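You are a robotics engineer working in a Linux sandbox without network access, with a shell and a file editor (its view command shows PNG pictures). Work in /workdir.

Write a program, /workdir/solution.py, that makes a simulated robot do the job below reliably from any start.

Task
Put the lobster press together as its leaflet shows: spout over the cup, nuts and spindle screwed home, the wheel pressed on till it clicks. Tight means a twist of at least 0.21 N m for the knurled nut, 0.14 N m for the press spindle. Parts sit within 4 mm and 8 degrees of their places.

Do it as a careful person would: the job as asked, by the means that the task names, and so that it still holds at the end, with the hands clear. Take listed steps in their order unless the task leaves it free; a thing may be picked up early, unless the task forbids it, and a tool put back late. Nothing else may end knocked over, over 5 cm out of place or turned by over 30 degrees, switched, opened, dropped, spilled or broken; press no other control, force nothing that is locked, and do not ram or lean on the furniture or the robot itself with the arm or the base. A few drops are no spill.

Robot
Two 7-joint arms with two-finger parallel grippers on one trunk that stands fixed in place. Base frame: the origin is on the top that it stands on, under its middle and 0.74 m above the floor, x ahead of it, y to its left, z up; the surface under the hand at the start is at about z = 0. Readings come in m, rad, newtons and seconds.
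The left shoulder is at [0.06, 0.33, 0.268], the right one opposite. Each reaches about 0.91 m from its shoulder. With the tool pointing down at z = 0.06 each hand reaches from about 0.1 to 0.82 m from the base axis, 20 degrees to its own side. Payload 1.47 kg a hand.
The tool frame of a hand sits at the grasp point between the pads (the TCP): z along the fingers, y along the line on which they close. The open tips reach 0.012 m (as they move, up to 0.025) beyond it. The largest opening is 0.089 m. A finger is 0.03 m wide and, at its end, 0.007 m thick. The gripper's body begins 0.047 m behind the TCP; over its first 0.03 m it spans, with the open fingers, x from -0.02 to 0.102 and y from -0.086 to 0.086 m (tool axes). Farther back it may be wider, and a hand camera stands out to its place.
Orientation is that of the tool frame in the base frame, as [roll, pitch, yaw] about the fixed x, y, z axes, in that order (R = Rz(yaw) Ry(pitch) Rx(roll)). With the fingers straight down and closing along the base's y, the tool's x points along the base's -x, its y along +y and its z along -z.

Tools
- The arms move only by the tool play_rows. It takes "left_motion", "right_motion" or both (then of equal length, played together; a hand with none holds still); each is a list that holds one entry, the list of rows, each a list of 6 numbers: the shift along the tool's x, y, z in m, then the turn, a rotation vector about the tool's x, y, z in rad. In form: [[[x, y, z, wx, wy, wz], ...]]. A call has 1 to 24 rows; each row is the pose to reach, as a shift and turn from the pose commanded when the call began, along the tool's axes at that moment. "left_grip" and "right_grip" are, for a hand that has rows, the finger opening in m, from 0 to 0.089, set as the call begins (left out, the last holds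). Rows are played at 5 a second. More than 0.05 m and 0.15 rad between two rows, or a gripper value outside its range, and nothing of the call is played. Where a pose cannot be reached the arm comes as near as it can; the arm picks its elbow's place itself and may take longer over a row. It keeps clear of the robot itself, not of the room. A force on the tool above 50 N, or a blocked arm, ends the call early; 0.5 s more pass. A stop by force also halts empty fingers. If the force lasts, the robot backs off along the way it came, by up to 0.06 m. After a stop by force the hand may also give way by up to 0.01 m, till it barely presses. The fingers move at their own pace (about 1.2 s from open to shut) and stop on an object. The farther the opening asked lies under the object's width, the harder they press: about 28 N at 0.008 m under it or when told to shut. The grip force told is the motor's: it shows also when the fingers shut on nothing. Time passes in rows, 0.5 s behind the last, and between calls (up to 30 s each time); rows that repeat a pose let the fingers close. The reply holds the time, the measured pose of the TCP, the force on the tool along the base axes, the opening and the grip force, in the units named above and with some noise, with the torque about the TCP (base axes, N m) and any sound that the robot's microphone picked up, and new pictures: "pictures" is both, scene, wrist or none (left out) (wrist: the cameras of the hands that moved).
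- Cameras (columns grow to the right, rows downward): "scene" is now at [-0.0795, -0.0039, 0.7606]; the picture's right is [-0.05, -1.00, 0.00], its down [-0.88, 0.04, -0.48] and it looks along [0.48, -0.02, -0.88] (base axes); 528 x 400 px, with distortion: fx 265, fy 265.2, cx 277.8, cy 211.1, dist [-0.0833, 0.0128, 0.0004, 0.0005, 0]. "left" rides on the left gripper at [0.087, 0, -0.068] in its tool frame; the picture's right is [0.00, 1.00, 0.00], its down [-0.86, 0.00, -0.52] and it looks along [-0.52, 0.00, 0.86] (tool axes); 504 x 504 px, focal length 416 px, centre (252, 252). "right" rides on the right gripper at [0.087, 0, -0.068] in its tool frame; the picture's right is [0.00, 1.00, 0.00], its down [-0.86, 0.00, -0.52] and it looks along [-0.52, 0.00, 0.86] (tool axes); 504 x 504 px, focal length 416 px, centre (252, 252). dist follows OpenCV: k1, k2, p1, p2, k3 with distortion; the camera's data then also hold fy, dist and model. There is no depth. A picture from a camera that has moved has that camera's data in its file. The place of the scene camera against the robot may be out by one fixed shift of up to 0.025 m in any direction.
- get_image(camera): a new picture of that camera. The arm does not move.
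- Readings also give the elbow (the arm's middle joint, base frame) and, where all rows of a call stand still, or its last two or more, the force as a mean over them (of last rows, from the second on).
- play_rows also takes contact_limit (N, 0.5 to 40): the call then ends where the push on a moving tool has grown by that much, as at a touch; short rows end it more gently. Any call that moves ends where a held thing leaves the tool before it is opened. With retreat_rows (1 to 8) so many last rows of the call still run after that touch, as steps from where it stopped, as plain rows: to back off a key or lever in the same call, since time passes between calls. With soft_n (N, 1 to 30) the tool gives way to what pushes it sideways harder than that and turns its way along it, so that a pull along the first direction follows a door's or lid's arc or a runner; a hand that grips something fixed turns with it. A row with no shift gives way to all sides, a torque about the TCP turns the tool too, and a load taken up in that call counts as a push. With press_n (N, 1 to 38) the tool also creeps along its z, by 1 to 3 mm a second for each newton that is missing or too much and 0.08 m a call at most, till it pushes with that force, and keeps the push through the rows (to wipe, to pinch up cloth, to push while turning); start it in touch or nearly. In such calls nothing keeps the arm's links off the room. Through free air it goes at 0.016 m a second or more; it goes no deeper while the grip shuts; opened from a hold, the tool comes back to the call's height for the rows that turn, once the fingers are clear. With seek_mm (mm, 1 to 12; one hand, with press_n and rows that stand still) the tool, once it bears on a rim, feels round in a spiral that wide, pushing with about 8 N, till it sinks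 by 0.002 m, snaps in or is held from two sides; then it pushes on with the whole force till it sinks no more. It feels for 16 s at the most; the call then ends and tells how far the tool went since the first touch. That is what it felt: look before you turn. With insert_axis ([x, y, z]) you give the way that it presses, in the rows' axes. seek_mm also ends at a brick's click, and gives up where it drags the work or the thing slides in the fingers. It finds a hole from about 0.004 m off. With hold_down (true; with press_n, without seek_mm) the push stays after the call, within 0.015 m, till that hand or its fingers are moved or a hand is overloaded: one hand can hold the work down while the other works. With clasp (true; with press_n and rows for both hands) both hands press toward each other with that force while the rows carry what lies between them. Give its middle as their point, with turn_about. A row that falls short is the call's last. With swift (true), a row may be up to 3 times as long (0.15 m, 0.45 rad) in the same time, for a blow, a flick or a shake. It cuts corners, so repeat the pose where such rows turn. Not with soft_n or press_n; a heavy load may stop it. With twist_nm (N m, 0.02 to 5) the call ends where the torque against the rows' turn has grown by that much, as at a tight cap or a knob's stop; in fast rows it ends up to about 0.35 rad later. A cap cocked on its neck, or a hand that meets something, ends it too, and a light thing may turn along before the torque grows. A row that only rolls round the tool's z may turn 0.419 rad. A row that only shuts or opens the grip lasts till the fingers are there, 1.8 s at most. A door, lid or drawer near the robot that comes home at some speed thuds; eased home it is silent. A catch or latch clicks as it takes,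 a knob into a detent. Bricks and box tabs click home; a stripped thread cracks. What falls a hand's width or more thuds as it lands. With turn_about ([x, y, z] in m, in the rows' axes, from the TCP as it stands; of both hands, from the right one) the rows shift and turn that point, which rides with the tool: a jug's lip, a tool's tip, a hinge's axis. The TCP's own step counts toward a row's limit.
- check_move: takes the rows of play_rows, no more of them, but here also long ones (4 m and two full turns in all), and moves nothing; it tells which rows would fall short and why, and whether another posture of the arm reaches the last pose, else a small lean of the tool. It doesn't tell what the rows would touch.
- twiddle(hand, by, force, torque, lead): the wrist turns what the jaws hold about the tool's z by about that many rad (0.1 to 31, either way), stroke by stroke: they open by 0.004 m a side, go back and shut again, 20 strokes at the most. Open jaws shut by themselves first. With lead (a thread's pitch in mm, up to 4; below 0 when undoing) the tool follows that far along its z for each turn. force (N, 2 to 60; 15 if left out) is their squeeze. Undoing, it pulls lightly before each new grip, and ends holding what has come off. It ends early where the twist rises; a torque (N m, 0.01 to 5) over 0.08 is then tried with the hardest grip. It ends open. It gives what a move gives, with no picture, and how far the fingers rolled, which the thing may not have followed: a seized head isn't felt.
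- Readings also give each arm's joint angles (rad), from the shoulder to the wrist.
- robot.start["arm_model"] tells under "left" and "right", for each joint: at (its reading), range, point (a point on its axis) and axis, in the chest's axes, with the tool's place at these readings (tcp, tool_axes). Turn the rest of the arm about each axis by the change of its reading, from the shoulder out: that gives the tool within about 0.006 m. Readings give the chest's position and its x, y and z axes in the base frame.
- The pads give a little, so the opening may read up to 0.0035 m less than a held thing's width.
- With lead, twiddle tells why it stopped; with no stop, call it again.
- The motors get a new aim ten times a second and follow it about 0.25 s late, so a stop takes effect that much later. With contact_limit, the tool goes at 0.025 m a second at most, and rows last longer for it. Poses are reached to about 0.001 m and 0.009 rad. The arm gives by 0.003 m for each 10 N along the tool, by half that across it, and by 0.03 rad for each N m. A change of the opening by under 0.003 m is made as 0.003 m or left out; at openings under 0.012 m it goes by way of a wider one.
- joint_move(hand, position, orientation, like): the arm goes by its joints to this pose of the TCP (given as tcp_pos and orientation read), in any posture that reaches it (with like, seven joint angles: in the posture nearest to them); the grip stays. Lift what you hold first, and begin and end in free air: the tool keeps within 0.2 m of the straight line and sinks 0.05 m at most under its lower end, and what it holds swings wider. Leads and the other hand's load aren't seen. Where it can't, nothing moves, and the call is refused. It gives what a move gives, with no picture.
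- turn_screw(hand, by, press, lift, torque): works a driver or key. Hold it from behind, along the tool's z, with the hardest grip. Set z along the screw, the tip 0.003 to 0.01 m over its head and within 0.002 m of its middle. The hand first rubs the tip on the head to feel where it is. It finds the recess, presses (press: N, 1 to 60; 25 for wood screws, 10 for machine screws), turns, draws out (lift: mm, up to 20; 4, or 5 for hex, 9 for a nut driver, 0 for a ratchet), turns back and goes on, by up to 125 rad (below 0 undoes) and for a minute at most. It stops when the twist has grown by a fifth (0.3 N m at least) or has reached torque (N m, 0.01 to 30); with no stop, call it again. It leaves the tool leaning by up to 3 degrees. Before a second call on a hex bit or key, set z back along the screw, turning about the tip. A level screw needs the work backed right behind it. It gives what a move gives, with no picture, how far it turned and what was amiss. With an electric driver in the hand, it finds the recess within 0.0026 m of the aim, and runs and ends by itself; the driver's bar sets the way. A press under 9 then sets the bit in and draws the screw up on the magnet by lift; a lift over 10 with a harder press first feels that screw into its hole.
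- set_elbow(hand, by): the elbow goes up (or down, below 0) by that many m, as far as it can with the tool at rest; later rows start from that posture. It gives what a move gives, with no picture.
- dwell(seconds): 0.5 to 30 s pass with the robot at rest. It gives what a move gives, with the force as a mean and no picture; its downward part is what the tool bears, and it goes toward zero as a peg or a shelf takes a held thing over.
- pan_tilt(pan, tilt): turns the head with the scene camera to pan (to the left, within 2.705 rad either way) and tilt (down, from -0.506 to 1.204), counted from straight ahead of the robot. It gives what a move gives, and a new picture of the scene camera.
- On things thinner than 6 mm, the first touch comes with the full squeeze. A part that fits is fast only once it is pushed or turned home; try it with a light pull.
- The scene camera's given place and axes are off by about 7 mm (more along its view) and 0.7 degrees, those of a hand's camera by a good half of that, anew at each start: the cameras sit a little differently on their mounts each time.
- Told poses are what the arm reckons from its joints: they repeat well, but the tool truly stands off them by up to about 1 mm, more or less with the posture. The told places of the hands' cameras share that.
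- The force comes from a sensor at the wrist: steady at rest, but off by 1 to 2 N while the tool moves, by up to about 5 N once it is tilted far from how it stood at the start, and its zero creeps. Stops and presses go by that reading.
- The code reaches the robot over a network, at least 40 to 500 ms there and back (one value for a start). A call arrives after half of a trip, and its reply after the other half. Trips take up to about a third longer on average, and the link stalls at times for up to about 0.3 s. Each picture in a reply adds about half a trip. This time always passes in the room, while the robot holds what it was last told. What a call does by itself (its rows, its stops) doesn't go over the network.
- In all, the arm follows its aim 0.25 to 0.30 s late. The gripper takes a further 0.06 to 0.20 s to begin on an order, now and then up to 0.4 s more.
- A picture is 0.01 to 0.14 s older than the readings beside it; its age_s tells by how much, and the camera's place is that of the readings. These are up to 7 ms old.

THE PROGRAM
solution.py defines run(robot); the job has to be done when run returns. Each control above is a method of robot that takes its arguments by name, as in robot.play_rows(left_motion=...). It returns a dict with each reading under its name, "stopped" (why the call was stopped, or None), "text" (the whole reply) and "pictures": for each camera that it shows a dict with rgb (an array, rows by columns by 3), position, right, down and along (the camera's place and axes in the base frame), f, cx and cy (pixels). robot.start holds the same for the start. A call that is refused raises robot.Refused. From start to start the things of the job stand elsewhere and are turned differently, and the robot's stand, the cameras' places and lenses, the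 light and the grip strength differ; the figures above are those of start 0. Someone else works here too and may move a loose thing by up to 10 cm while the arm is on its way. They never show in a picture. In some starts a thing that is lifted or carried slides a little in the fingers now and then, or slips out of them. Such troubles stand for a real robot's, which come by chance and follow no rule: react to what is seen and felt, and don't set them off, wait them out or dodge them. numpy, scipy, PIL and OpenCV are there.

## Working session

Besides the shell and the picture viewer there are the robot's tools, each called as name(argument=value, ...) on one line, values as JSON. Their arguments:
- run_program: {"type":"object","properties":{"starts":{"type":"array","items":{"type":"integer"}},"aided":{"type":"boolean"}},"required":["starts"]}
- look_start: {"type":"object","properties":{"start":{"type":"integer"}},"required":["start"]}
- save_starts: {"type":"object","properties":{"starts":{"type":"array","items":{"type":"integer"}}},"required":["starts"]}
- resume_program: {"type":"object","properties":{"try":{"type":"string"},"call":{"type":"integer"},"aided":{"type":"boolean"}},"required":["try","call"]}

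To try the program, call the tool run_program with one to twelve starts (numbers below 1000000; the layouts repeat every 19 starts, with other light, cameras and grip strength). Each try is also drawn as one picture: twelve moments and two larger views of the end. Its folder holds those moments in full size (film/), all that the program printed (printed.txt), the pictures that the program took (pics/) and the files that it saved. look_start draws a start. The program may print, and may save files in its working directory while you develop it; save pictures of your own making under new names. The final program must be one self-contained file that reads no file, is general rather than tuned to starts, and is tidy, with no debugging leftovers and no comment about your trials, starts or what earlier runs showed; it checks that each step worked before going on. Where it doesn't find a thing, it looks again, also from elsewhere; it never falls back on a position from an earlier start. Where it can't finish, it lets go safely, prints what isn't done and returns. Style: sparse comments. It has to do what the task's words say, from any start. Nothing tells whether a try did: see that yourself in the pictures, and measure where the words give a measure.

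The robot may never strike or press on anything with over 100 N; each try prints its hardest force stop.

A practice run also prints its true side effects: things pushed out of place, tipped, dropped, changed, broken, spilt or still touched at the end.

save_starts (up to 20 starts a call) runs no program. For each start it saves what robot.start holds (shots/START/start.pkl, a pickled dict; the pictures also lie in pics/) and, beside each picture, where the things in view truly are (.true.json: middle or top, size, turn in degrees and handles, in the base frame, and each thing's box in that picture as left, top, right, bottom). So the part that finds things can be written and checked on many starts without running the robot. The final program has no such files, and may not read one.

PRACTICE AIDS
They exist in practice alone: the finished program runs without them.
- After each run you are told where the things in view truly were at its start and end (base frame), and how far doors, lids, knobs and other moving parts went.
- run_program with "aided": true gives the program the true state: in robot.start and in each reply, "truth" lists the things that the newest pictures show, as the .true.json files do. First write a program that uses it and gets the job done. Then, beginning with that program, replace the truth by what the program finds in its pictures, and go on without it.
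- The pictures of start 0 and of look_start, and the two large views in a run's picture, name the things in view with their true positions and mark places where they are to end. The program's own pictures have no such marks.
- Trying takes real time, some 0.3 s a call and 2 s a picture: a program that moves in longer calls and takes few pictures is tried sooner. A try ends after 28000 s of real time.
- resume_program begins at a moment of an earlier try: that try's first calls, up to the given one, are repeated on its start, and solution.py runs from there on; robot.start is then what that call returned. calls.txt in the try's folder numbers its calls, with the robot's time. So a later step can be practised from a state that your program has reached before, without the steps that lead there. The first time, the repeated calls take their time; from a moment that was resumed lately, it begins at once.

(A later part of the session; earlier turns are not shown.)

run_program(starts=[0,2,3,5,7,9,10,11,13,14,16,17], aided=true)

```text
start 0: the program ran to its end; ended at 1105 s after 534 calls; force stops 0; side effects: none; picture: runs/035_start0/film.png
truly, at the start (base frame, m): juice pot middle [0.39, 0.245, 0.033], turned -28.0 degrees; strainer basket middle [0.463, 0.413, 0.041], turned -158.0 degrees; press ram middle [0.278, 0.39, 0.049], turned -132.0 degrees; sauce cup middle [0.149, 0.093, 0.016], turned 6.0 degrees; column foot middle [0.392, -0.283, 0.017], turned -138.0 degrees; fluted column middle [0.415, -0.142, 0.058], turned -91.0 degrees; column foot middle [0.219, 0.099, 0.009], turned 83.0 degrees; fluted column middle [0.413, -0.202, 0.058], turned -91.0 degrees; press bridge middle [0.173, -0.17, 0.009], turned -85.0 degrees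; knurled nut middle [0.253, -0.055, 0.013], turned 127.0 degrees; knurled nut middle [0.55, -0.223, 0.013], turned 85.0 degrees; press spindle middle [0.468, -0.053, 0.029], turned -169.0 degrees; hand wheel middle [0.268, -0.368, 0.015], turned -25.0 degrees; lobster press leaflet middle [0.619, 0.095, 0.133], turned -87.0 degrees; parts board middle [0.333, -0.22, 0.019], turned -91.0 degrees
truly, at the end (base frame, m): juice pot middle [0.39, 0.245, 0.033], turned -28.0 degrees; strainer basket middle [0.463, 0.413, 0.041], turned -158.0 degrees; press ram middle [0.278, 0.39, 0.049], turned -132.0 degrees; sauce cup middle [0.149, 0.093, 0.016], turned 6.0 degrees; column foot middle [0.45, -0.361, 0.009], turned 118.0 degrees; fluted column middle [0.415, -0.142, 0.058], turned -91.0 degrees; column foot middle [0.35, -0.3, 0.017], turned 51.0 degrees; fluted column middle [0.413, -0.202, 0.058], turned -91.0 degrees; press bridge middle [0.173, -0.17, 0.009], turned -85.0 degrees; knurled nut middle [0.309, -0.093, 0.012], turned -71.0 degrees; knurled nut middle [0.17, -0.001, 0.013], turned -157.0 degrees; press spindle middle [0.511, -0.261, 0.013], turned -177.0 degrees; hand wheel middle [0.256, -0.181, 0.022], turned 107.0 degrees

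start 2: the program ran to its end; ended at 1358 s after 649 calls; force stops 0; side effects: none; picture: runs/035_start2/film.png
truly, at the start (base frame, m): juice pot middle [0.419, 0.02, 0.033], turned -164.0 degrees; strainer basket middle [0.285, 0.235, 0.041], turned -96.0 degrees; press ram middle [0.217, -0.044, 0.049], turned 152.0 degrees; sauce cup middle [0.099, 0.031, 0.016], turned 161.0 degrees; column foot middle [0.468, -0.321, 0.009], turned -98.0 degrees; fluted column middle [0.446, -0.378, 0.058], turned -90.0 degrees; column foot middle [0.187, -0.168, 0.009], turned 0.0 degrees; fluted column middle [0.446, -0.438, 0.058], turned -90.0 degrees; knurled nut middle [0.47, -0.263, 0.013], turned 177.0 degrees; knurled nut middle [0.313, -0.612, 0.013], turned 172.0 degrees; hand wheel middle [0.483, -0.536, 0.02], turned 165.0 degrees; lobster press leaflet middle [0.611, -0.247, 0.133], turned -90.0 degrees; parts board middle [0.366, -0.458, 0.019], turned -90.0 degrees
truly, at the end (base frame, m): juice pot middle [0.419, 0.02, 0.033], turned -164.0 degrees; strainer basket middle [0.285, 0.235, 0.041], turned -96.0 degrees; press ram middle [0.217, -0.044, 0.049], turned 152.0 degrees; sauce cup middle [0.099, 0.031, 0.016], turned 161.0 degrees; column foot middle [0.468, -0.321, 0.009], turned -98.0 degrees; fluted column middle [0.446, -0.378, 0.058], turned -90.0 degrees; column foot middle [0.369, -0.54, 0.024], turned -90.0 degrees; fluted column middle [0.446, -0.438, 0.058], turned -90.0 degrees; press bridge middle [0.184, -0.489, 0.014], turned -152.0 degrees; knurled nut middle [0.351, 0.02, 0.013], turned 160.0 degrees; knurled nut middle [0.19, 0.1, 0.014], turned -90.0 degrees; press spindle middle [0.296, -0.346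, 0.037], turned 43.0 degrees; hand wheel middle [0.498, 0.254, 0.014], turned -129.0 degrees; parts board middle [0.366, -0.458, 0.019], turned -90.0 degrees; spinach layer middle [0.314, 0.54, 0.013], turned -90.0 degrees

start 3: the program ran to its end; ended at 1470 s after 718 calls; force stops 0; side effects: none; picture: runs/035_start3/film.png
truly, at the start (base frame, m): juice pot middle [0.191, 0.04, 0.033], turned 84.0 degrees; strainer basket middle [0.564, 0.328, 0.041], turned -130.0 degrees; press ram middle [0.294, 0.277, 0.049], turned -8.0 degrees; sauce cup middle [0.278, 0.19, 0.016], turned 154.0 degrees; column foot middle [0.412, 0.194, 0.009], turned 35.0 degrees; fluted column middle [0.446, -0.128, 0.058], turned -90.0 degrees; column foot middle [0.219, -0.076, 0.009], turned 97.0 degrees; fluted column middle [0.446, -0.188, 0.058], turned -90.0 degrees; press bridge middle [0.28, -0.208, 0.017], turned -90.0 degrees; knurled nut middle [0.404, -0.373, 0.013], turned -22.0 degrees; knurled nut middle [0.352, -0.25, 0.021], turned 90.0 degrees; press spindle middle [0.182, -0.207, 0.029], turned -60.0 degrees; hand wheel middle [0.485, -0.279, 0.02], turned 83.0 degrees; parts board middle [0.366, -0.208, 0.019], turned -90.0 degrees; lobster press leaflet middle [0.615, 0.027, 0.133], turned -86.0 degrees
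truly, at the end (base frame, m): juice pot middle [0.191, 0.04, 0.033], turned 84.0 degrees; strainer basket middle [0.564, 0.328, 0.041], turned -130.0 degrees; press ram middle [0.294, 0.277, 0.049], turned -8.0 degrees; sauce cup middle [0.278, 0.19, 0.016], turned 154.0 degrees; column foot middle [0.412, 0.194, 0.009], turned 35.0 degrees; fluted column middle [0.431, 0.439, 0.05], turned -90.0 degrees; column foot middle [0.409, -0.07, 0.016], turned 92.0 degrees; fluted column middle [0.444, -0.185, 0.058], turned -89.0 degrees; press bridge middle [0.278, -0.207, 0.017], turned -89.0 degrees; knurled nut middle [0.43, 0.299, 0.014], turned 0.0 degrees; knurled nut middle [0.355, 0.499, 0.015], turned 0.0 degrees; press spindle middle [0.149, -0.101, 0.029], turned 75.0 degrees; hand wheel middle [0.518, -0.329, 0.014], turned -113.0 degrees; parts board middle [0.364, -0.206, 0.019], turned -89.0 degrees

start 5: the program crashed; ended at 1813 s after 733 calls; force stops 0; side effects: none; picture: runs/035_start5/film.png
truly, at the start (base frame, m): juice pot middle [0.429, -0.01, 0.033], turned -72.0 degrees; strainer basket middle [0.348, 0.153, 0.041], turned 45.0 degrees; press ram middle [0.231, -0.111, 0.049], turned -124.0 degrees; sauce cup middle [0.175, -0.019, 0.016], turned 162.0 degrees; column foot middle [0.454, -0.343, 0.013], turned 122.0 degrees; fluted column middle [0.461, -0.393, 0.058], turned -93.0 degrees; column foot middle [0.26, -0.656, 0.009], turned -148.0 degrees; fluted column middle [0.458, -0.453, 0.058], turned -93.0 degrees; press bridge middle [0.166, -0.518, 0.009], turned -92.0 degrees; knurled nut middle [0.213, -0.322, 0.013], turned 156.0 degrees; knurled nut middle [0.299, -0.503, 0.021], turned -53.0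 degrees; press spindle middle [0.224, -0.202, 0.029], turned 144.0 degrees; hand wheel middle [0.49, -0.577, 0.02], turned -115.0 degrees; lobster press leaflet middle [0.621, -0.156, 0.133], turned -90.0 degrees; parts board middle [0.377, -0.469, 0.019], turned -93.0 degrees
truly, at the end (base frame, m): juice pot middle [0.429, -0.01, 0.033], turned -72.0 degrees; strainer basket middle [0.348, 0.153, 0.041], turned 45.0 degrees; press ram middle [0.231, -0.111, 0.049], turned -124.0 degrees; sauce cup middle [0.175, -0.019, 0.016], turned 162.0 degrees; column foot middle [0.454, -0.343, 0.013], turned 122.0 degrees; fluted column middle [0.461, -0.393, 0.058], turned -93.0 degrees; column foot middle [0.409, -0.322, 0.015], turned -87.0 degrees; fluted column middle [0.458, -0.453, 0.058], turned -93.0 degrees; press bridge middle [0.166, -0.518, 0.009], turned -92.0 degrees; knurled nut middle [0.288, 0.019, 0.015], turned 180.0 degrees; press spindle middle [0.224, -0.202, 0.029], turned 144.0 degrees; parts board middle [0.377, -0.469, 0.019], turned -93.0 degrees; spinach layer middle [0.314, 0.54, 0.013], turned -90.0 degrees
Traceback (most recent call last):
  File "solution.py", line 2575, in run
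    plan = fetch(shape, near)
  File "solution.py", line 2519, in fetch
    snap(job); plan, direct = job.choose(step)
                              ~~~~~~~~~~^^^^^^
  File "solution.py", line 2094, in choose
    best = self.planner.staging(part, goal, step.lead) or self.planner.unblocking(part) or self.planner.freeing(part)
                                                          ~~~~~~~~~~~~~~~~~~~~~~~^^^^^^
  File "solution.py", line 1962, in unblocking
    plan = any(cleared.options(part.shape, part.pose)) and next(filter(None, map(self.staging, some)), None)
                                                           ~~~~^^^^^^^^^^^^^^^^^^^^^^^^^^^^^^^^^^^^^^^^^^^^^
  File "solution.py", line 1934, in staging
    here = list(self.options(shape, part.pose, part))
  File "solution.py", line 1869, in options
    for grasp in grasps(shape) if choices is None else choices:
                 ~~~~~~^^^^^^^
  File "solution.py", line 1774, in grasps
    holds, found = list(itertools.product(HOLDS[shape], LEANS, [0.0], turns)), []
                                          ~~~~~^^^^^^^
KeyError: <<run_path>.Shape object at 0x7fd702bf75b0>

start 7: the program ran to its end; ended at 1285 s after 724 calls; force stops 0; side effects: none; picture: runs/035_start7/film.png
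truly, at the start (base frame, m): juice pot middle [0.352, 0.157, 0.033], turned -173.0 degrees; strainer basket middle [0.529, 0.218, 0.041], turned -80.0 degrees; press ram middle [0.357, 0.338, 0.049], turned 87.0 degrees; sauce cup middle [0.237, 0.173, 0.016], turned -66.0 degrees; column foot middle [0.191, -0.049, 0.009], turned 27.0 degrees; fluted column middle [0.446, -0.232, 0.058], turned -90.0 degrees; column foot middle [0.251, 0.075, 0.009], turned -151.0 degrees; fluted column middle [0.446, -0.292, 0.058], turned -90.0 degrees; press bridge middle [0.297, -0.452, 0.015], turned 78.0 degrees; knurled nut middle [0.159, -0.11, 0.013], turned 159.0 degrees; knurled nut middle [0.244, -0.112, 0.013], turned 49.0 degrees; press spindle middle [0.39, -0.512, 0.029], turned 105.0 degrees; hand wheel middle [0.507, -0.393, 0.015], turned 98.0 degrees; lobster press leaflet middle [0.597, -0.072, 0.133], turned -88.0 degrees; parts board middle [0.366, -0.313, 0.019], turned -90.0 degrees
truly, at the end (base frame, m): juice pot middle [0.352, 0.157, 0.033], turned -173.0 degrees; strainer basket middle [0.529, 0.218, 0.041], turned -80.0 degrees; press ram middle [0.357, 0.338, 0.049], turned 87.0 degrees; sauce cup middle [0.237, 0.173, 0.016], turned -66.0 degrees; column foot middle [0.15, -0.199, 0.015], turned -90.0 degrees; fluted column middle [0.446, -0.232, 0.058], turned -90.0 degrees; column foot middle [0.251, 0.075, 0.009], turned -151.0 degrees; fluted column middle [0.446, -0.292, 0.058], turned -90.0 degrees; press bridge middle [0.297, -0.453, 0.015], turned 78.0 degrees; knurled nut middle [0.47, 0.4, 0.014], turned 0.0 degrees; knurled nut middle [0.147, 0.04, 0.014], turned -1.0 degrees; press spindle middle [0.149, -0.08, 0.013], turned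 -121.0 degrees; hand wheel middle [0.429, 0.26, 0.014], turned -149.0 degrees; parts board middle [0.366, -0.313, 0.019], turned -90.0 degrees

start 9: the program ran to its end; ended at 1418 s after 771 calls; force stops 0; side effects: none; picture: runs/035_start9/film.png
truly, at the start (base frame, m): juice pot middle [0.372, 0.355, 0.033], turned -131.0 degrees; strainer basket middle [0.233, 0.303, 0.041], turned 0.0 degrees; press ram middle [0.062, 0.111, 0.049], turned 147.0 degrees; sauce cup middle [0.225, 0.215, 0.016], turned -134.0 degrees; fluted column middle [0.346, -0.128, 0.058], turned -90.0 degrees; column foot middle [0.364, -0.021, 0.009], turned -105.0 degrees; fluted column middle [0.346, -0.188, 0.058], turned -90.0 degrees; press bridge middle [0.186, -0.185, 0.017], turned -69.0 degrees; knurled nut middle [0.152, 0.07, 0.013], turned 91.0 degrees; knurled nut middle [0.102, -0.112, 0.013], turned 58.0 degrees; press spindle middle [0.047, -0.22, 0.029], turned 160.0 degrees; hand wheel middle [0.495, -0.302, 0.014], turned 106.0 degrees; lobster press leaflet middle [0.521, 0.013, 0.133], turned -92.0 degrees; parts board middle [0.266, -0.208, 0.019], turned -90.0 degrees
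truly, at the end (base frame, m): juice pot middle [0.372, 0.355, 0.033], turned -131.0 degrees; strainer basket middle [0.233, 0.303, 0.041], turned 0.0 degrees; press ram middle [0.492, 0.42, 0.049], turned 146.0 degrees; sauce cup middle [0.225, 0.215, 0.016], turned -134.0 degrees; column foot middle [0.316, 0.239, 0.009], turned 25.0 degrees; fluted column middle [0.346, -0.128, 0.058], turned -90.0 degrees; column foot middle [0.364, -0.021, 0.009], turned -105.0 degrees; fluted column middle [0.346, -0.188, 0.058], turned -90.0 degrees; press bridge middle [0.186, -0.185, 0.017], turned -69.0 degrees; knurled nut middle [0.062, 0.002, 0.012], turned 92.0 degrees; knurled nut middle [0.411, 0.48, 0.014], turned 90.0 degrees; press spindle middle [0.073, 0.035, 0.014], turned 114.0 degrees; hand wheel middle [0.319, -0.264, 0.022], turned 20.0 degrees

start 10: the program ran to its end; ended at 1055 s after 486 calls; force stops 0; side effects: none; picture: runs/035_start10/film.png
truly, at the start (base frame, m): juice pot middle [0.444, 0.296, 0.033], turned -69.0 degrees; strainer basket middle [0.474, 0.447, 0.041], turned 81.0 degrees; press ram middle [0.218, 0.422, 0.049], turned 60.0 degrees; sauce cup middle [0.207, 0.229, 0.016], turned -177.0 degrees; column foot middle [0.244, 0.124, 0.009], turned 12.0 degrees; fluted column middle [0.446, -0.078, 0.058], turned -90.0 degrees; column foot middle [0.478, 0.002, 0.009], turned 66.0 degrees; fluted column middle [0.446, -0.138, 0.058], turned -90.0 degrees; press bridge middle [0.221, -0.174, 0.014], turned -127.0 degrees; knurled nut middle [0.279, -0.046, 0.021], turned -150.0 degrees; knurled nut middle [0.326, -0.306, 0.013], turned 155.0 degrees; press spindle middle [0.403, -0.125, 0.037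], turned -32.0 degrees; hand wheel middle [0.494, -0.252, 0.015], turned 12.0 degrees; lobster press leaflet middle [0.631, 0.132, 0.133], turned -91.0 degrees; parts board middle [0.366, -0.158, 0.019], turned -90.0 degrees
truly, at the end (base frame, m): juice pot middle [0.444, 0.296, 0.033], turned -69.0 degrees; strainer basket middle [0.474, 0.447, 0.041], turned 81.0 degrees; press ram middle [0.218, 0.422, 0.049], turned 60.0 degrees; sauce cup middle [0.207, 0.229, 0.016], turned -177.0 degrees; column foot middle [0.151, -0.119, 0.015], turned -90.0 degrees; fluted column middle [0.446, -0.078, 0.058], turned -90.0 degrees; column foot middle [0.478, 0.002, 0.009], turned 66.0 degrees; fluted column middle [0.446, -0.138, 0.058], turned -90.0 degrees; press bridge middle [0.221, -0.174, 0.014], turned -127.0 degrees; knurled nut middle [0.369, -0.017, 0.014], turned 32.0 degrees; knurled nut middle [0.313, -0.308, 0.013], turned 176.0 degrees; press spindle middle [0.352, 0.542, 0.013], turned -170.0 degrees; hand wheel middle [0.174, -0.004, 0.014], turned -26.0 degrees; parts board middle [0.366, -0.158, 0.019], turned -90.0 degrees

start 11: the program ran to its end; ended at 1384 s after 691 calls; force stops 0; side effects: none; picture: runs/035_start11/film.png
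truly, at the start (base frame, m): juice pot middle [0.302, 0.256, 0.033], turned 84.0 degrees; strainer basket middle [0.445, 0.374, 0.041], turned 180.0 degrees; press ram middle [0.183, 0.45, 0.049], turned 61.0 degrees; sauce cup middle [0.47, 0.114, 0.016], turned -129.0 degrees; column foot middle [0.209, 0.138, 0.009], turned -166.0 degrees; fluted column middle [0.446, -0.078, 0.058], turned -90.0 degrees; column foot middle [0.389, -0.346, 0.009], turned 56.0 degrees; fluted column middle [0.446, -0.138, 0.058], turned -90.0 degrees; press bridge middle [0.146, -0.048, 0.009], turned 64.0 degrees; knurled nut middle [0.187, -0.248, 0.013], turned 124.0 degrees; knurled nut middle [0.243, -0.336, 0.013], turned -133.0 degrees; press spindle middle [0.351, -0.013, 0.029], turned 82.0 degrees; hand wheel middle [0.418, -0.213, 0.022], turned -90.0 degrees; lobster press leaflet middle [0.628, 0.132, 0.133], turned -89.0 degrees; parts board middle [0.366, -0.158, 0.019], turned -90.0 degrees
truly, at the end (base frame, m): juice pot middle [0.553, -0.28, 0.033], turned 89.0 degrees; strainer basket middle [0.445, 0.374, 0.041], turned 180.0 degrees; press ram middle [0.183, 0.45, 0.049], turned 61.0 degrees; sauce cup middle [0.47, 0.114, 0.016], turned -129.0 degrees; fluted column middle [0.529, 0.52, 0.05], turned -91.0 degrees; column foot middle [0.21, -0.1, 0.009], turned -58.0 degrees; fluted column middle [0.29, 0.341, 0.05], turned -21.0 degrees; press bridge middle [0.146, -0.048, 0.009], turned 64.0 degrees; knurled nut middle [0.332, -0.12, 0.022], turned 180.0 degrees; press spindle middle [0.412, -0.199, 0.021], turned 166.0 degrees; hand wheel middle [0.201, -0.297, 0.014], turned 167.0 degrees; parts board middle [0.366, -0.158, 0.019], turned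 -90.0 degrees

start 13: the program ran to its end; ended at 1159 s after 608 calls; force stops 0; side effects: none; picture: runs/035_start13/film.png
truly, at the start (base frame, m): juice pot middle [0.452, 0.333, 0.033], turned 3.0 degrees; press ram middle [0.179, 0.101, 0.049], turned 26.0 degrees; sauce cup middle [0.352, 0.331, 0.016], turned 131.0 degrees; column foot middle [0.641, -0.192, 0.009], turned -103.0 degrees; fluted column middle [0.446, -0.078, 0.058], turned -90.0 degrees; column foot middle [0.164, 0.009, 0.009], turned -22.0 degrees; fluted column middle [0.446, -0.138, 0.058], turned -90.0 degrees; press bridge middle [0.33, -0.328, 0.009], turned -14.0 degrees; knurled nut middle [0.354, -0.019, 0.013], turned 19.0 degrees; knurled nut middle [0.156, -0.101, 0.013], turned -73.0 degrees; press spindle middle [0.456, 0.126, 0.029], turned -15.0 degrees; hand wheel middle [0.418, -0.213, 0.022], turned -90.0 degrees; parts board middle [0.366, -0.158, 0.019], turned -90.0 degrees; lobster press leaflet middle [0.62, 0.102, 0.133], turned -91.0 degrees
truly, at the end (base frame, m): juice pot middle [0.455, 0.333, 0.033], turned 6.0 degrees; press ram middle [0.179, 0.101, 0.049], turned 26.0 degrees; sauce cup middle [0.352, 0.331, 0.016], turned 131.0 degrees; column foot middle [0.641, -0.192, 0.009], turned -103.0 degrees; fluted column middle [0.446, -0.078, 0.058], turned -90.0 degrees; column foot middle [0.411, 0.48, 0.009], turned -105.0 degrees; fluted column middle [0.446, -0.138, 0.058], turned -90.0 degrees; press bridge middle [0.33, -0.328, 0.009], turned -14.0 degrees; knurled nut middle [0.289, -0.121, 0.023], turned -180.0 degrees; knurled nut middle [0.148, -0.096, 0.012], turned 98.0 degrees; press spindle middle [0.192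, -0.019, 0.013], turned 152.0 degrees; hand wheel middle [0.13, -0.227, 0.014], turned 105.0 degrees; parts board middle [0.366, -0.158, 0.019], turned -90.0 degrees

start 14: the program ran to its end; ended at 1433 s after 761 calls; force stops 0; side effects: none; picture: runs/035_start14/film.png
truly, at the start (base frame, m): juice pot middle [0.343, 0.31, 0.033], turned -104.0 degrees; strainer basket middle [0.397, 0.493, 0.041], turned 89.0 degrees; press ram middle [0.276, 0.444, 0.049], turned -118.0 degrees; sauce cup middle [0.185, 0.244, 0.016], turned 94.0 degrees; column foot middle [0.155, 0.008, 0.009], turned 130.0 degrees; fluted column middle [0.396, -0.078, 0.058], turned -90.0 degrees; column foot middle [0.191, 0.083, 0.009], turned -40.0 degrees; fluted column middle [0.396, -0.138, 0.058], turned -90.0 degrees; press bridge middle [0.23, -0.158, 0.017], turned -90.0 degrees; knurled nut middle [0.442, -0.031, 0.013], turned -54.0 degrees; knurled nut middle [0.206, -0.294, 0.013], turned 13.0 degrees; press spindle middle [0.275, -0.201, 0.037], turned 12.0 degrees; hand wheel middle [0.395, -0.231, 0.022], turned -70.0 degrees; lobster press leaflet middle [0.566, 0.221, 0.133], turned -92.0 degrees; parts board middle [0.316, -0.158, 0.019], turned -90.0 degrees
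truly, at the end (base frame, m): juice pot middle [0.343, 0.31, 0.033], turned -104.0 degrees; strainer basket middle [0.397, 0.493, 0.041], turned 89.0 degrees; press ram middle [0.276, 0.444, 0.049], turned -118.0 degrees; sauce cup middle [0.185, 0.244, 0.016], turned 94.0 degrees; column foot middle [0.151, -0.041, 0.009], turned 11.0 degrees; fluted column middle [0.291, 0.559, 0.05], turned -89.0 degrees; column foot middle [0.191, 0.083, 0.009], turned -40.0 degrees; fluted column middle [0.396, -0.138, 0.058], turned -90.0 degrees; press bridge middle [0.228, -0.158, 0.017], turned -90.0 degrees; knurled nut middle [0.369, -0.239, 0.021], turned -73.0 degrees; press spindle middle [0.47, -0.299, 0.013], turned -16.0 degrees; hand wheel middle [0.546, -0.13, 0.014], turned 3.0 degrees

start 16: the program ran to its end; ended at 1191 s after 606 calls; force stops 0; side effects: none; picture: runs/035_start16/film.png
truly, at the start (base frame, m): juice pot middle [0.365, 0.155, 0.033], turned -70.0 degrees; strainer basket middle [0.292, 0.348, 0.041], turned -56.0 degrees; press ram middle [0.226, 0.108, 0.049], turned -165.0 degrees; sauce cup middle [0.076, 0.111, 0.016], turned -125.0 degrees; column foot middle [0.416, -0.032, 0.009], turned -5.0 degrees; fluted column middle [0.419, -0.278, 0.058], turned -89.0 degrees; column foot middle [0.445, -0.38, 0.017], turned -96.0 degrees; fluted column middle [0.42, -0.338, 0.058], turned -89.0 degrees; press bridge middle [0.179, -0.42, 0.014], turned 6.0 degrees; knurled nut middle [0.329, -0.181, 0.013], turned 24.0 degrees; knurled nut middle [0.267, -0.197, 0.013], turned -111.0 degrees; press spindle middle [0.497, -0.279, 0.029], turned 100.0 degrees; hand wheel middle [0.082, -0.176, 0.014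], turned 83.0 degrees; parts board middle [0.34, -0.359, 0.019], turned -89.0 degrees; lobster press leaflet middle [0.573, -0.031, 0.133], turned -90.0 degrees
truly, at the end (base frame, m): juice pot middle [0.365, 0.155, 0.033], turned -70.0 degrees; strainer basket middle [0.292, 0.348, 0.041], turned -56.0 degrees; press ram middle [0.226, 0.108, 0.049], turned -165.0 degrees; sauce cup middle [0.076, 0.111, 0.016], turned -125.0 degrees; column foot middle [0.416, -0.032, 0.009], turned -5.0 degrees; fluted column middle [0.419, -0.278, 0.058], turned -89.0 degrees; column foot middle [0.53, 0.34, 0.009], turned -60.0 degrees; fluted column middle [0.42, -0.338, 0.058], turned -89.0 degrees; press bridge middle [0.179, -0.42, 0.014], turned 6.0 degrees; knurled nut middle [0.329, -0.181, 0.013], turned 24.0 degrees; knurled nut middle [0.429, 0.278, 0.014], turned 180.0 degrees; press spindle middle [0.149, 0.221, 0.013], turned -92.0 degrees; hand wheel middle [0.53, -0.339, 0.014], turned 30.0 degrees; parts board middle [0.34, -0.359, 0.019], turned -89.0 degrees

start 17: the program ran to its end; ended at 1358 s after 723 calls; force stops 0; side effects: none; picture: runs/035_start17/film.png
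truly, at the start (base frame, m): juice pot middle [0.348, 0.151, 0.033], turned -58.0 degrees; strainer basket middle [0.452, 0.335, 0.041], turned 34.0 degrees; press ram middle [0.271, 0.336, 0.049], turned 132.0 degrees; sauce cup middle [0.144, 0.002, 0.016], turned 7.0 degrees; column foot middle [0.116, 0.066, 0.009], turned -160.0 degrees; fluted column middle [0.407, -0.144, 0.058], turned -87.0 degrees; column foot middle [0.292, -0.302, 0.017], turned -135.0 degrees; fluted column middle [0.41, -0.204, 0.058], turned -87.0 degrees; press bridge middle [0.239, -0.132, 0.017], turned 170.0 degrees; knurled nut middle [0.095, -0.176, 0.013], turned -168.0 degrees; knurled nut middle [0.248, -0.438, 0.013], turned 107.0 degrees; press spindle middle [0.414, -0.03, 0.029], turned -3.0 degrees; hand wheel middle [0.431, -0.296, 0.022], turned 75.0 degrees; lobster press leaflet middle [0.578, 0.031, 0.133], turned -89.0 degrees; parts board middle [0.331, -0.228, 0.019], turned -87.0 degrees
truly, at the end (base frame, m): juice pot middle [0.369, 0.22, 0.033], turned -91.0 degrees; strainer basket middle [0.452, 0.335, 0.041], turned 34.0 degrees; press ram middle [0.271, 0.336, 0.049], turned 132.0 degrees; sauce cup middle [0.144, 0.002, 0.016], turned 7.0 degrees; column foot middle [0.391, -0.3, 0.017], turned 115.0 degrees; fluted column middle [0.407, -0.144, 0.058], turned -87.0 degrees; column foot middle [0.292, -0.261, 0.017], turned 55.0 degrees; fluted column middle [0.41, -0.204, 0.058], turned -87.0 degrees; press bridge middle [0.239, -0.132, 0.017], turned 170.0 degrees; knurled nut middle [0.296, 0.127, 0.013], turned -125.0 degrees; knurled nut middle [0.432, -0.42, 0.014], turned 90.0 degrees; press spindle middle [0.511, -0.299, 0.013], turned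 -172.0 degrees; hand wheel middle [0.295, -0.42, 0.014], turned -84.0 degrees
```

```bash
cd /workdir; ls runs | tail -30; wc -l src/*.py; grep -E "DROPPED|STAGED|GOT|DEAD|!!|shove|no overturn" runs/035_start*/log.txt | cut -c1-220 | head -150
```

```text
031_start84
031_start87
031_start91
031_start93
032_start69
033_start69
034_start102
034_start104
034_start106
034_start108
034_start111
034_start69
034_start74
034_start88
034_start93
034_start95
034_start97
034_start98
035_start0
035_start10
035_start11
035_start13
035_start14
035_start16
035_start17
035_start2
035_start3
035_start5
035_start7
035_start9
   107 src/a_util.py
   243 src/b_shape.py
    78 src/b_tparts.py
   252 src/c_vision.py
    98 src/d_kin.py
    90 src/e_world.py
   366 src/f_hand.py
   207 src/f_spot.py
   286 src/g_eyes.py
   290 src/h_grasp.py
   405 src/j_job.py
  2422 total
runs/035_start0/log.txt:no overturn
runs/035_start0/log.txt:GOT wheel attempts 1 calls 12
runs/035_start0/log.txt:DROPPED wheel true ([0.304, -0.245, 0.022], 0) found ('wheel', [0.3038, -0.245, 0.0209], 0, 0.63) from base 0.143 # 59
runs/035_start0/log.txt:GOT nut attempts 1 calls 12
runs/035_start0/log.txt:DROPPED nut true ([0.334, -0.083, 0.013], 0) found ('nut', [0.3335, -0.0826, 0.0121], 0, 0.757) from base 0.015 # 86
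runs/035_start0/log.txt:GOT nut attempts 1 calls 12
runs/035_start0/log.txt:GOT foot attempts 1 calls 14
runs/035_start0/log.txt:DROPPED foot true ([0.371, -0.078, 0.009], 0) found ('foot', [0.3711, -0.0777, 0.0092], 0, 0.839) from base 0.009 # 141
runs/035_start0/log.txt:STAGED foot ([0.451, -0.361, 0.009], 0) [0.45, -0.36, 0.0]
runs/035_start0/log.txt:GOT foot attempts 2 calls 32
runs/035_start0/log.txt:GOT spindle attempts 1 calls 14
runs/035_start0/log.txt:DROPPED spindle true ([0.17, 0.334, 0.013], 73) found ('spindle', [0.1701, 0.3333, 0.0136], 74, 0.727) from base 0.171 # 219
runs/035_start0/log.txt:GOT spindle attempts 1 calls 13
runs/035_start0/log.txt:GOT nut attempts 1 calls 15
runs/035_start0/log.txt:DROPPED nut true ([0.309, -0.093, 0.012], 135) found ('nut', [0.3095, -0.0932, 0.0125], 135, 0.686) from base 0.023 # 274
runs/035_start0/log.txt:!! The nut: is no longer where it was. # 278
runs/035_start0/log.txt:!! The nut: is no longer where it was. # 290
runs/035_start0/log.txt:!! The nut: is no longer where it was. # 302
runs/035_start0/log.txt:!! The nut: is no longer where it was. # 315
runs/035_start0/log.txt:!! The nut: is no longer where it was. # 328
runs/035_start0/log.txt:!! The nut: is no longer where it was. # 340
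runs/035_start0/log.txt:!! The nut: is no longer where it was. # 354
runs/035_start0/log.txt:!! The nut: is no longer where it was. # 366
runs/035_start0/log.txt:!! The nut: is no longer where it was. # 378
runs/035_start0/log.txt:!! The nut: is no longer where it was. # 390
runs/035_start0/log.txt:DEAD nut
runs/035_start0/log.txt:DROPPED wheel true ([0.256, -0.181, 0.022], 0) found ('wheel', [0.2552, -0.181, 0.0209], 0, 0.678) from base 0.08 # 427
runs/035_start0/log.txt:GOT foot attempts 1 calls 12
runs/035_start0/log.txt:DROPPED foot true ([0.249, 0.081, 0.009], 0) found ('foot', [0.2492, 0.0813, 0.0088], 0, 0.872) from base 0.003 # 454
runs/035_start0/log.txt:GOT foot attempts 1 calls 12
runs/035_start0/log.txt:GOT spindle attempts 1 calls 14
runs/035_start0/log.txt:DROPPED spindle true ([0.309, 0.234, 0.013], 73) found ('spindle', [0.3084, 0.2341, 0.0148], 74, 0.751) from base 0.044 # 504
runs/035_start0/log.txt:GOT spindle attempts 1 calls 15
runs/035_start10/log.txt:no overturn
runs/035_start10/log.txt:GOT wheel attempts 1 calls 12
runs/035_start10/log.txt:DROPPED wheel true ([0.142, -0.059, 0.014], 0) found ('wheel', [0.1426, -0.0586, 0.012], 0, 0.799) from base 0.09 # 70
runs/035_start10/log.txt:GOT nut attempts 1 calls 12
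runs/035_start10/log.txt:DROPPED nut true ([0.369, -0.017, 0.014], 90) found ('nut', [0.3695, -0.0173, 0.0123], 94, 0.758) from base 0.002 # 97
runs/035_start10/log.txt:!! The nut: can't be grasped as it lies. # 97
runs/035_start10/log.txt:!! The nut: can't be grasped as it lies. # 103
runs/035_start10/log.txt:!! The nut: slipped out of the fingers. # 156
runs/035_start10/log.txt:!! The nut: can't be grasped as it lies. # 173
runs/035_start10/log.txt:!! The nut: can't be grasped as it lies. # 179
runs/035_start10/log.txt:!! The nut: can't be grasped as it lies. # 185
runs/035_start10/log.txt:!! The nut: can't be grasped as it lies. # 191
runs/035_start10/log.txt:!! The nut: can't be grasped as it lies. # 197
runs/035_start10/log.txt:!! The nut: can't be grasped as it lies. # 203
runs/035_start10/log.txt:!! The nut: can't be grasped as it lies. # 209
runs/035_start10/log.txt:DEAD nut
runs/035_start10/log.txt:GOT foot attempts 1 calls 13
runs/035_start10/log.txt:DROPPED foot true ([0.244, 0.116, 0.009], 0) found ('foot', [0.2435, 0.1162, 0.008], 0, 0.786) from base 0.009 # 243
runs/035_start10/log.txt:GOT foot attempts 1 calls 14
runs/035_start10/log.txt:GOT spindle attempts 1 calls 14
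runs/035_start10/log.txt:DROPPED spindle true ([0.218, -0.01, 0.014], 92) found ('spindle', [0.2178, -0.0097, 0.0135], 90, 0.706) from base 0.038 # 297
runs/035_start10/log.txt:GOT spindle attempts 1 calls 14
runs/035_start10/log.txt:DROPPED wheel true ([0.174, -0.004, 0.014], 0) found ('wheel', [0.1733, -0.0028, 0.0125], 0, 0.819) from base 0.047 # 355
runs/035_start10/log.txt:GOT foot attempts 1 calls 14
runs/035_start10/log.txt:DROPPED foot true ([0.08, 0.152, 0.016], 90) found ('foot', [0.08, 0.1519, 0.0158], 90, 0.745) from base 0.172 # 384
runs/035_start10/log.txt:STAGED foot ([0.152, -0.122, 0.016], 90) [0.159, -0.12, 0.0158]
runs/035_start10/log.txt:GOT foot attempts 2 calls 36
runs/035_start10/log.txt:!! The spindle: lies otherwise than it seemed. # 435
runs/035_start10/log.txt:GOT spindle attempts 2 calls 18
runs/035_start10/log.txt:DROPPED spindle true ([0.322, 0.275, 0.013], 73) found ('spindle', [0.3222, 0.2744, 0.013], 74, 0.766) from base 0.035 # 462
runs/035_start10/log.txt:GOT spindle attempts 1 calls 12
runs/035_start11/log.txt:DROPPED wheel true ([0.369, -0.232, 0.022], 0) found ('wheel', [0.3686, -0.2319, 0.021], 0, 0.636) from base 0.18 # 76
runs/035_start11/log.txt:GOT nut attempts 1 calls 16
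runs/035_start11/log.txt:DROPPED nut true ([0.368, 0.274, 0.012], 135) found ('nut', [0.3679, 0.2729, 0.0125], 135, 0.751) from base 0.044 # 107
runs/035_start11/log.txt:STAGED nut ([0.187, -0.248, 0.013], 0) [0.5367, -0.28, 0.0]
runs/035_start11/log.txt:STAGED nut ([0.389, 0.524, 0.015], 90) [0.3777, 0.52, 0.0144]
runs/035_start11/log.txt:GOT nut attempts 3 calls 59
runs/035_start11/log.txt:GOT foot attempts 1 calls 14
runs/035_start11/log.txt:DROPPED foot true ([0.311, 0.254, 0.016], 90) found ('foot', [0.3107, 0.2527, 0.0156], 90, 0.773) from base 0.024 # 206
runs/035_start11/log.txt:STAGED foot ([0.288, -0.119, 0.024], 90) [0.29, -0.129, 0.0238]
runs/035_start11/log.txt:GOT foot attempts 2 calls 34
runs/035_start11/log.txt:GOT spindle attempts 1 calls 13
runs/035_start11/log.txt:DROPPED spindle true ([0.235, 0.123, 0.029], 0) found ('spindle', [0.234, 0.122, 0.029], 0, 0.867) from base 0.024 # 279
runs/035_start11/log.txt:GOT nut attempts 1 calls 14
runs/035_start11/log.txt:DROPPED nut true ([0.413, -0.067, 0.02], 134) found ('nut', [0.4121, -0.0678, 0.0213], 135, 0.662) from base 0.05 # 313
runs/035_start11/log.txt:STAGED nut ([0.389, 0.519, 0.015], 90) [0.53, 0.52, 0.0]
runs/035_start11/log.txt:STAGED nut ([0.389, 0.519, 0.015], 90) [0.29, 0.34, 0.0]
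runs/035_start11/log.txt:STAGED nut ([0.389, 0.519, 0.015], 90) [0.29, 0.56, 0.0]
runs/035_start11/log.txt:STAGED nut ([0.292, -0.119, 0.02], 134) [0.2981, -0.1232, 0.0294]
runs/035_start11/log.txt:STAGED nut ([0.29, -0.118, 0.022], 90) [0.29, -0.1322, 0.0224]
runs/035_start11/log.txt:GOT nut attempts 6 calls 124
runs/035_start11/log.txt:DROPPED wheel true ([0.201, -0.297, 0.014], 0) found ('wheel', [0.2009, -0.2976, 0.0143], 0, 0.645) from base 0.254 # 490
runs/035_start11/log.txt:GOT foot attempts 1 calls 12
runs/035_start11/log.txt:DROPPED foot true ([0.391, 0.236, 0.009], 0) found ('foot', [0.3899, 0.236, 0.0089], 0, 0.813) from base 0.009 # 517
runs/035_start11/log.txt:GOT foot attempts 1 calls 13
runs/035_start11/log.txt:GOT nut attempts 1 calls 14
runs/035_start11/log.txt:DROPPED nut true ([0.442, -0.019, 0.015], 90) found ('nut', [0.4412, -0.0203, 0.0149], 90, 0.809) from base 0.004 # 570
runs/035_start11/log.txt:!! The nut: the fingers met something. # 579
runs/035_start11/log.txt:!! The nut: the fingers met something. # 591
runs/035_start11/log.txt:STAGED nut ([0.208, -0.04, 0.015], 90) [0.21, -0.0277, 0.0144]
runs/035_start11/log.txt:GOT nut attempts 4 calls 55
runs/035_start11/log.txt:GOT spindle attempts 1 calls 15
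runs/035_start11/log.txt:DROPPED spindle true ([0.192, 0.122, 0.013], 73) found ('spindle', [0.1926, 0.1218, 0.0133], 75, 0.754) from base 0.054 # 666
runs/035_start11/log.txt:GOT spindle attempts 1 calls 12
runs/035_start13/log.txt:DROPPED wheel true ([0.37, -0.214, 0.022], 0) found ('wheel', [0.37, -0.2147, 0.0206], 0, 0.628) from base 0.162 # 79
runs/035_start13/log.txt:GOT nut attempts 1 calls 14
runs/035_start13/log.txt:DROPPED nut true ([0.448, 0.262, 0.012], 135) found ('nut', [0.4481, 0.2624, 0.015], 30, 0.597) from base 0.037 # 112
runs/035_start13/log.txt:!! The nut: lies otherwise than it seemed. # 116
runs/035_start13/log.txt:!! The nut: lies otherwise than it seemed. # 120
runs/035_start13/log.txt:GOT nut attempts 3 calls 20
runs/035_start13/log.txt:GOT foot attempts 1 calls 12
runs/035_start13/log.txt:DROPPED foot true ([0.266, 0.231, 0.009], 0) found ('foot', [0.2661, 0.2313, 0.0089], 0, 0.848) from base 0.005 # 170
runs/035_start13/log.txt:GOT foot attempts 1 calls 12
runs/035_start13/log.txt:GOT spindle attempts 1 calls 13
runs/035_start13/log.txt:DROPPED spindle true ([0.401, 0.259, 0.013], 73) found ('spindle', [0.4008, 0.2596, 0.0131], 74, 0.745) from base 0.029 # 221
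runs/035_start13/log.txt:GOT spindle attempts 1 calls 12
runs/035_start13/log.txt:!! The nut: is no longer where it was. # 250
runs/035_start13/log.txt:GOT nut attempts 2 calls 26
runs/035_start13/log.txt:DROPPED nut true ([0.244, 0.282, 0.012], 135) found ('nut', [0.2441, 0.2813, 0.0129], 135, 0.652) from base 0.06 # 285
runs/035_start13/log.txt:STAGED nut ([0.29, -0.1, 0.023], 90) [0.2777, -0.1, 0.0224]
runs/035_start13/log.txt:GOT nut attempts 2 calls 34
runs/035_start13/log.txt:DROPPED wheel true ([0.13, -0.227, 0.014], 0) found ('wheel', [0.1301, -0.2272, 0.0134], 0, 0.785) from base 0.216 # 370
runs/035_start13/log.txt:GOT foot attempts 1 calls 15
runs/035_start13/log.txt:DROPPED foot true ([0.326, 0.243, 0.016], 90) found ('foot', [0.3263, 0.2429, 0.0159], 90, 0.807) from base 0.015 # 399
runs/035_start13/log.txt:STAGED foot ([0.411, 0.483, 0.016], 90) [0.401, 0.48, 0.0158]
runs/035_start13/log.txt:GOT foot attempts 2 calls 32
runs/035_start13/log.txt:GOT nut attempts 1 calls 15
runs/035_start13/log.txt:DROPPED nut true ([0.246, -0.037, 0.014], 119) found ('nut', [0.2458, -0.0368, 0.0134], 118, 0.804) from base 0.027 # 471
runs/035_start13/log.txt:STAGED nut ([0.332, -0.125, 0.023], 90) [0.3177, -0.12, 0.0224]
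runs/035_start13/log.txt:STAGED nut ([0.291, -0.116, 0.023], 90) [0.2777, -0.12, 0.0224]
runs/035_start13/log.txt:GOT nut attempts 3 calls 54
runs/035_start13/log.txt:GOT spindle attempts 1 calls 14
runs/035_start13/log.txt:DROPPED spindle true ([0.348, -0.055, 0.022], 92) found ('spindle', [0.3472, -0.0561, 0.0216], 90, 0.674) from base 0.024 # 567
runs/035_start13/log.txt:!! The spindle: lies otherwise than it seemed. # 572
runs/035_start13/log.txt:!! The spindle: lies otherwise than it seemed. # 578
runs/035_start13/log.txt:!! The spindle: lies otherwise than it seemed. # 583
runs/035_start13/log.txt:GOT spindle attempts 4 calls 27
runs/035_start14/log.txt:DROPPED wheel true ([0.546, -0.13, 0.014], 0) found ('wheel', [0.5451, -0.1308, 0.0134], 0, 0.801) from base 0.148 # 83
runs/035_start14/log.txt:GOT nut attempts 1 calls 13
runs/035_start14/log.txt:DROPPED nut true ([0.257, -0.144, 0.023], 90) found None from base None # 147
runs/035_start14/log.txt:!! The nut: is no longer where it was. # 159
runs/035_start14/log.txt:GOT nut attempts 2 calls 32
runs/035_start14/log.txt:!! The nut: slipped out of the fingers. # 183
runs/035_start14/log.txt:GOT foot attempts 1 calls 12
runs/035_start14/log.txt:DROPPED foot true ([0.343, -0.027, 0.009], 0) found ('foot', [0.3431, -0.0257, 0.0085], 0, 0.793) from base 0.006 # 217
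runs/035_start14/log.txt:STAGED foot ([0.191, 0.083, 0.009], 0) [0.29, 0.56, 0.0]
runs/035_start14/log.txt:STAGED foot ([0.149, -0.04, 0.009], 0) [0.15, -0.04, 0.0]
runs/035_start14/log.txt:GOT foot attempts 3 calls 58
runs/035_start14/log.txt:GOT spindle attempts 1 calls 14
runs/035_start14/log.txt:DROPPED spindle true ([0.293, -0.03, 0.013], 73) found ('spindle', [0.2931, -0.0296, 0.0135], 74, 0.664) from base 0.012 # 340
runs/035_start14/log.txt:GOT spindle attempts 1 calls 12
runs/035_start14/log.txt:GOT nut attempts 1 calls 15
runs/035_start14/log.txt:DROPPED nut true ([0.26, -0.019, 0.015], 90) found ('nut', [0.2598, -0.0186, 0.0155], 94, 0.607) from base 0.0 # 399
runs/035_start14/log.txt:STAGED nut ([0.148, -0.119, 0.015], 90) [0.1378, -0.1201, 0.0156]
runs/035_start14/log.txt:!! The nut: lies otherwise than it seemed. # 427
runs/035_start14/log.txt:GOT nut attempts 3 calls 40
runs/035_start14/log.txt:!! The wheel: the hand met something. # 465
```

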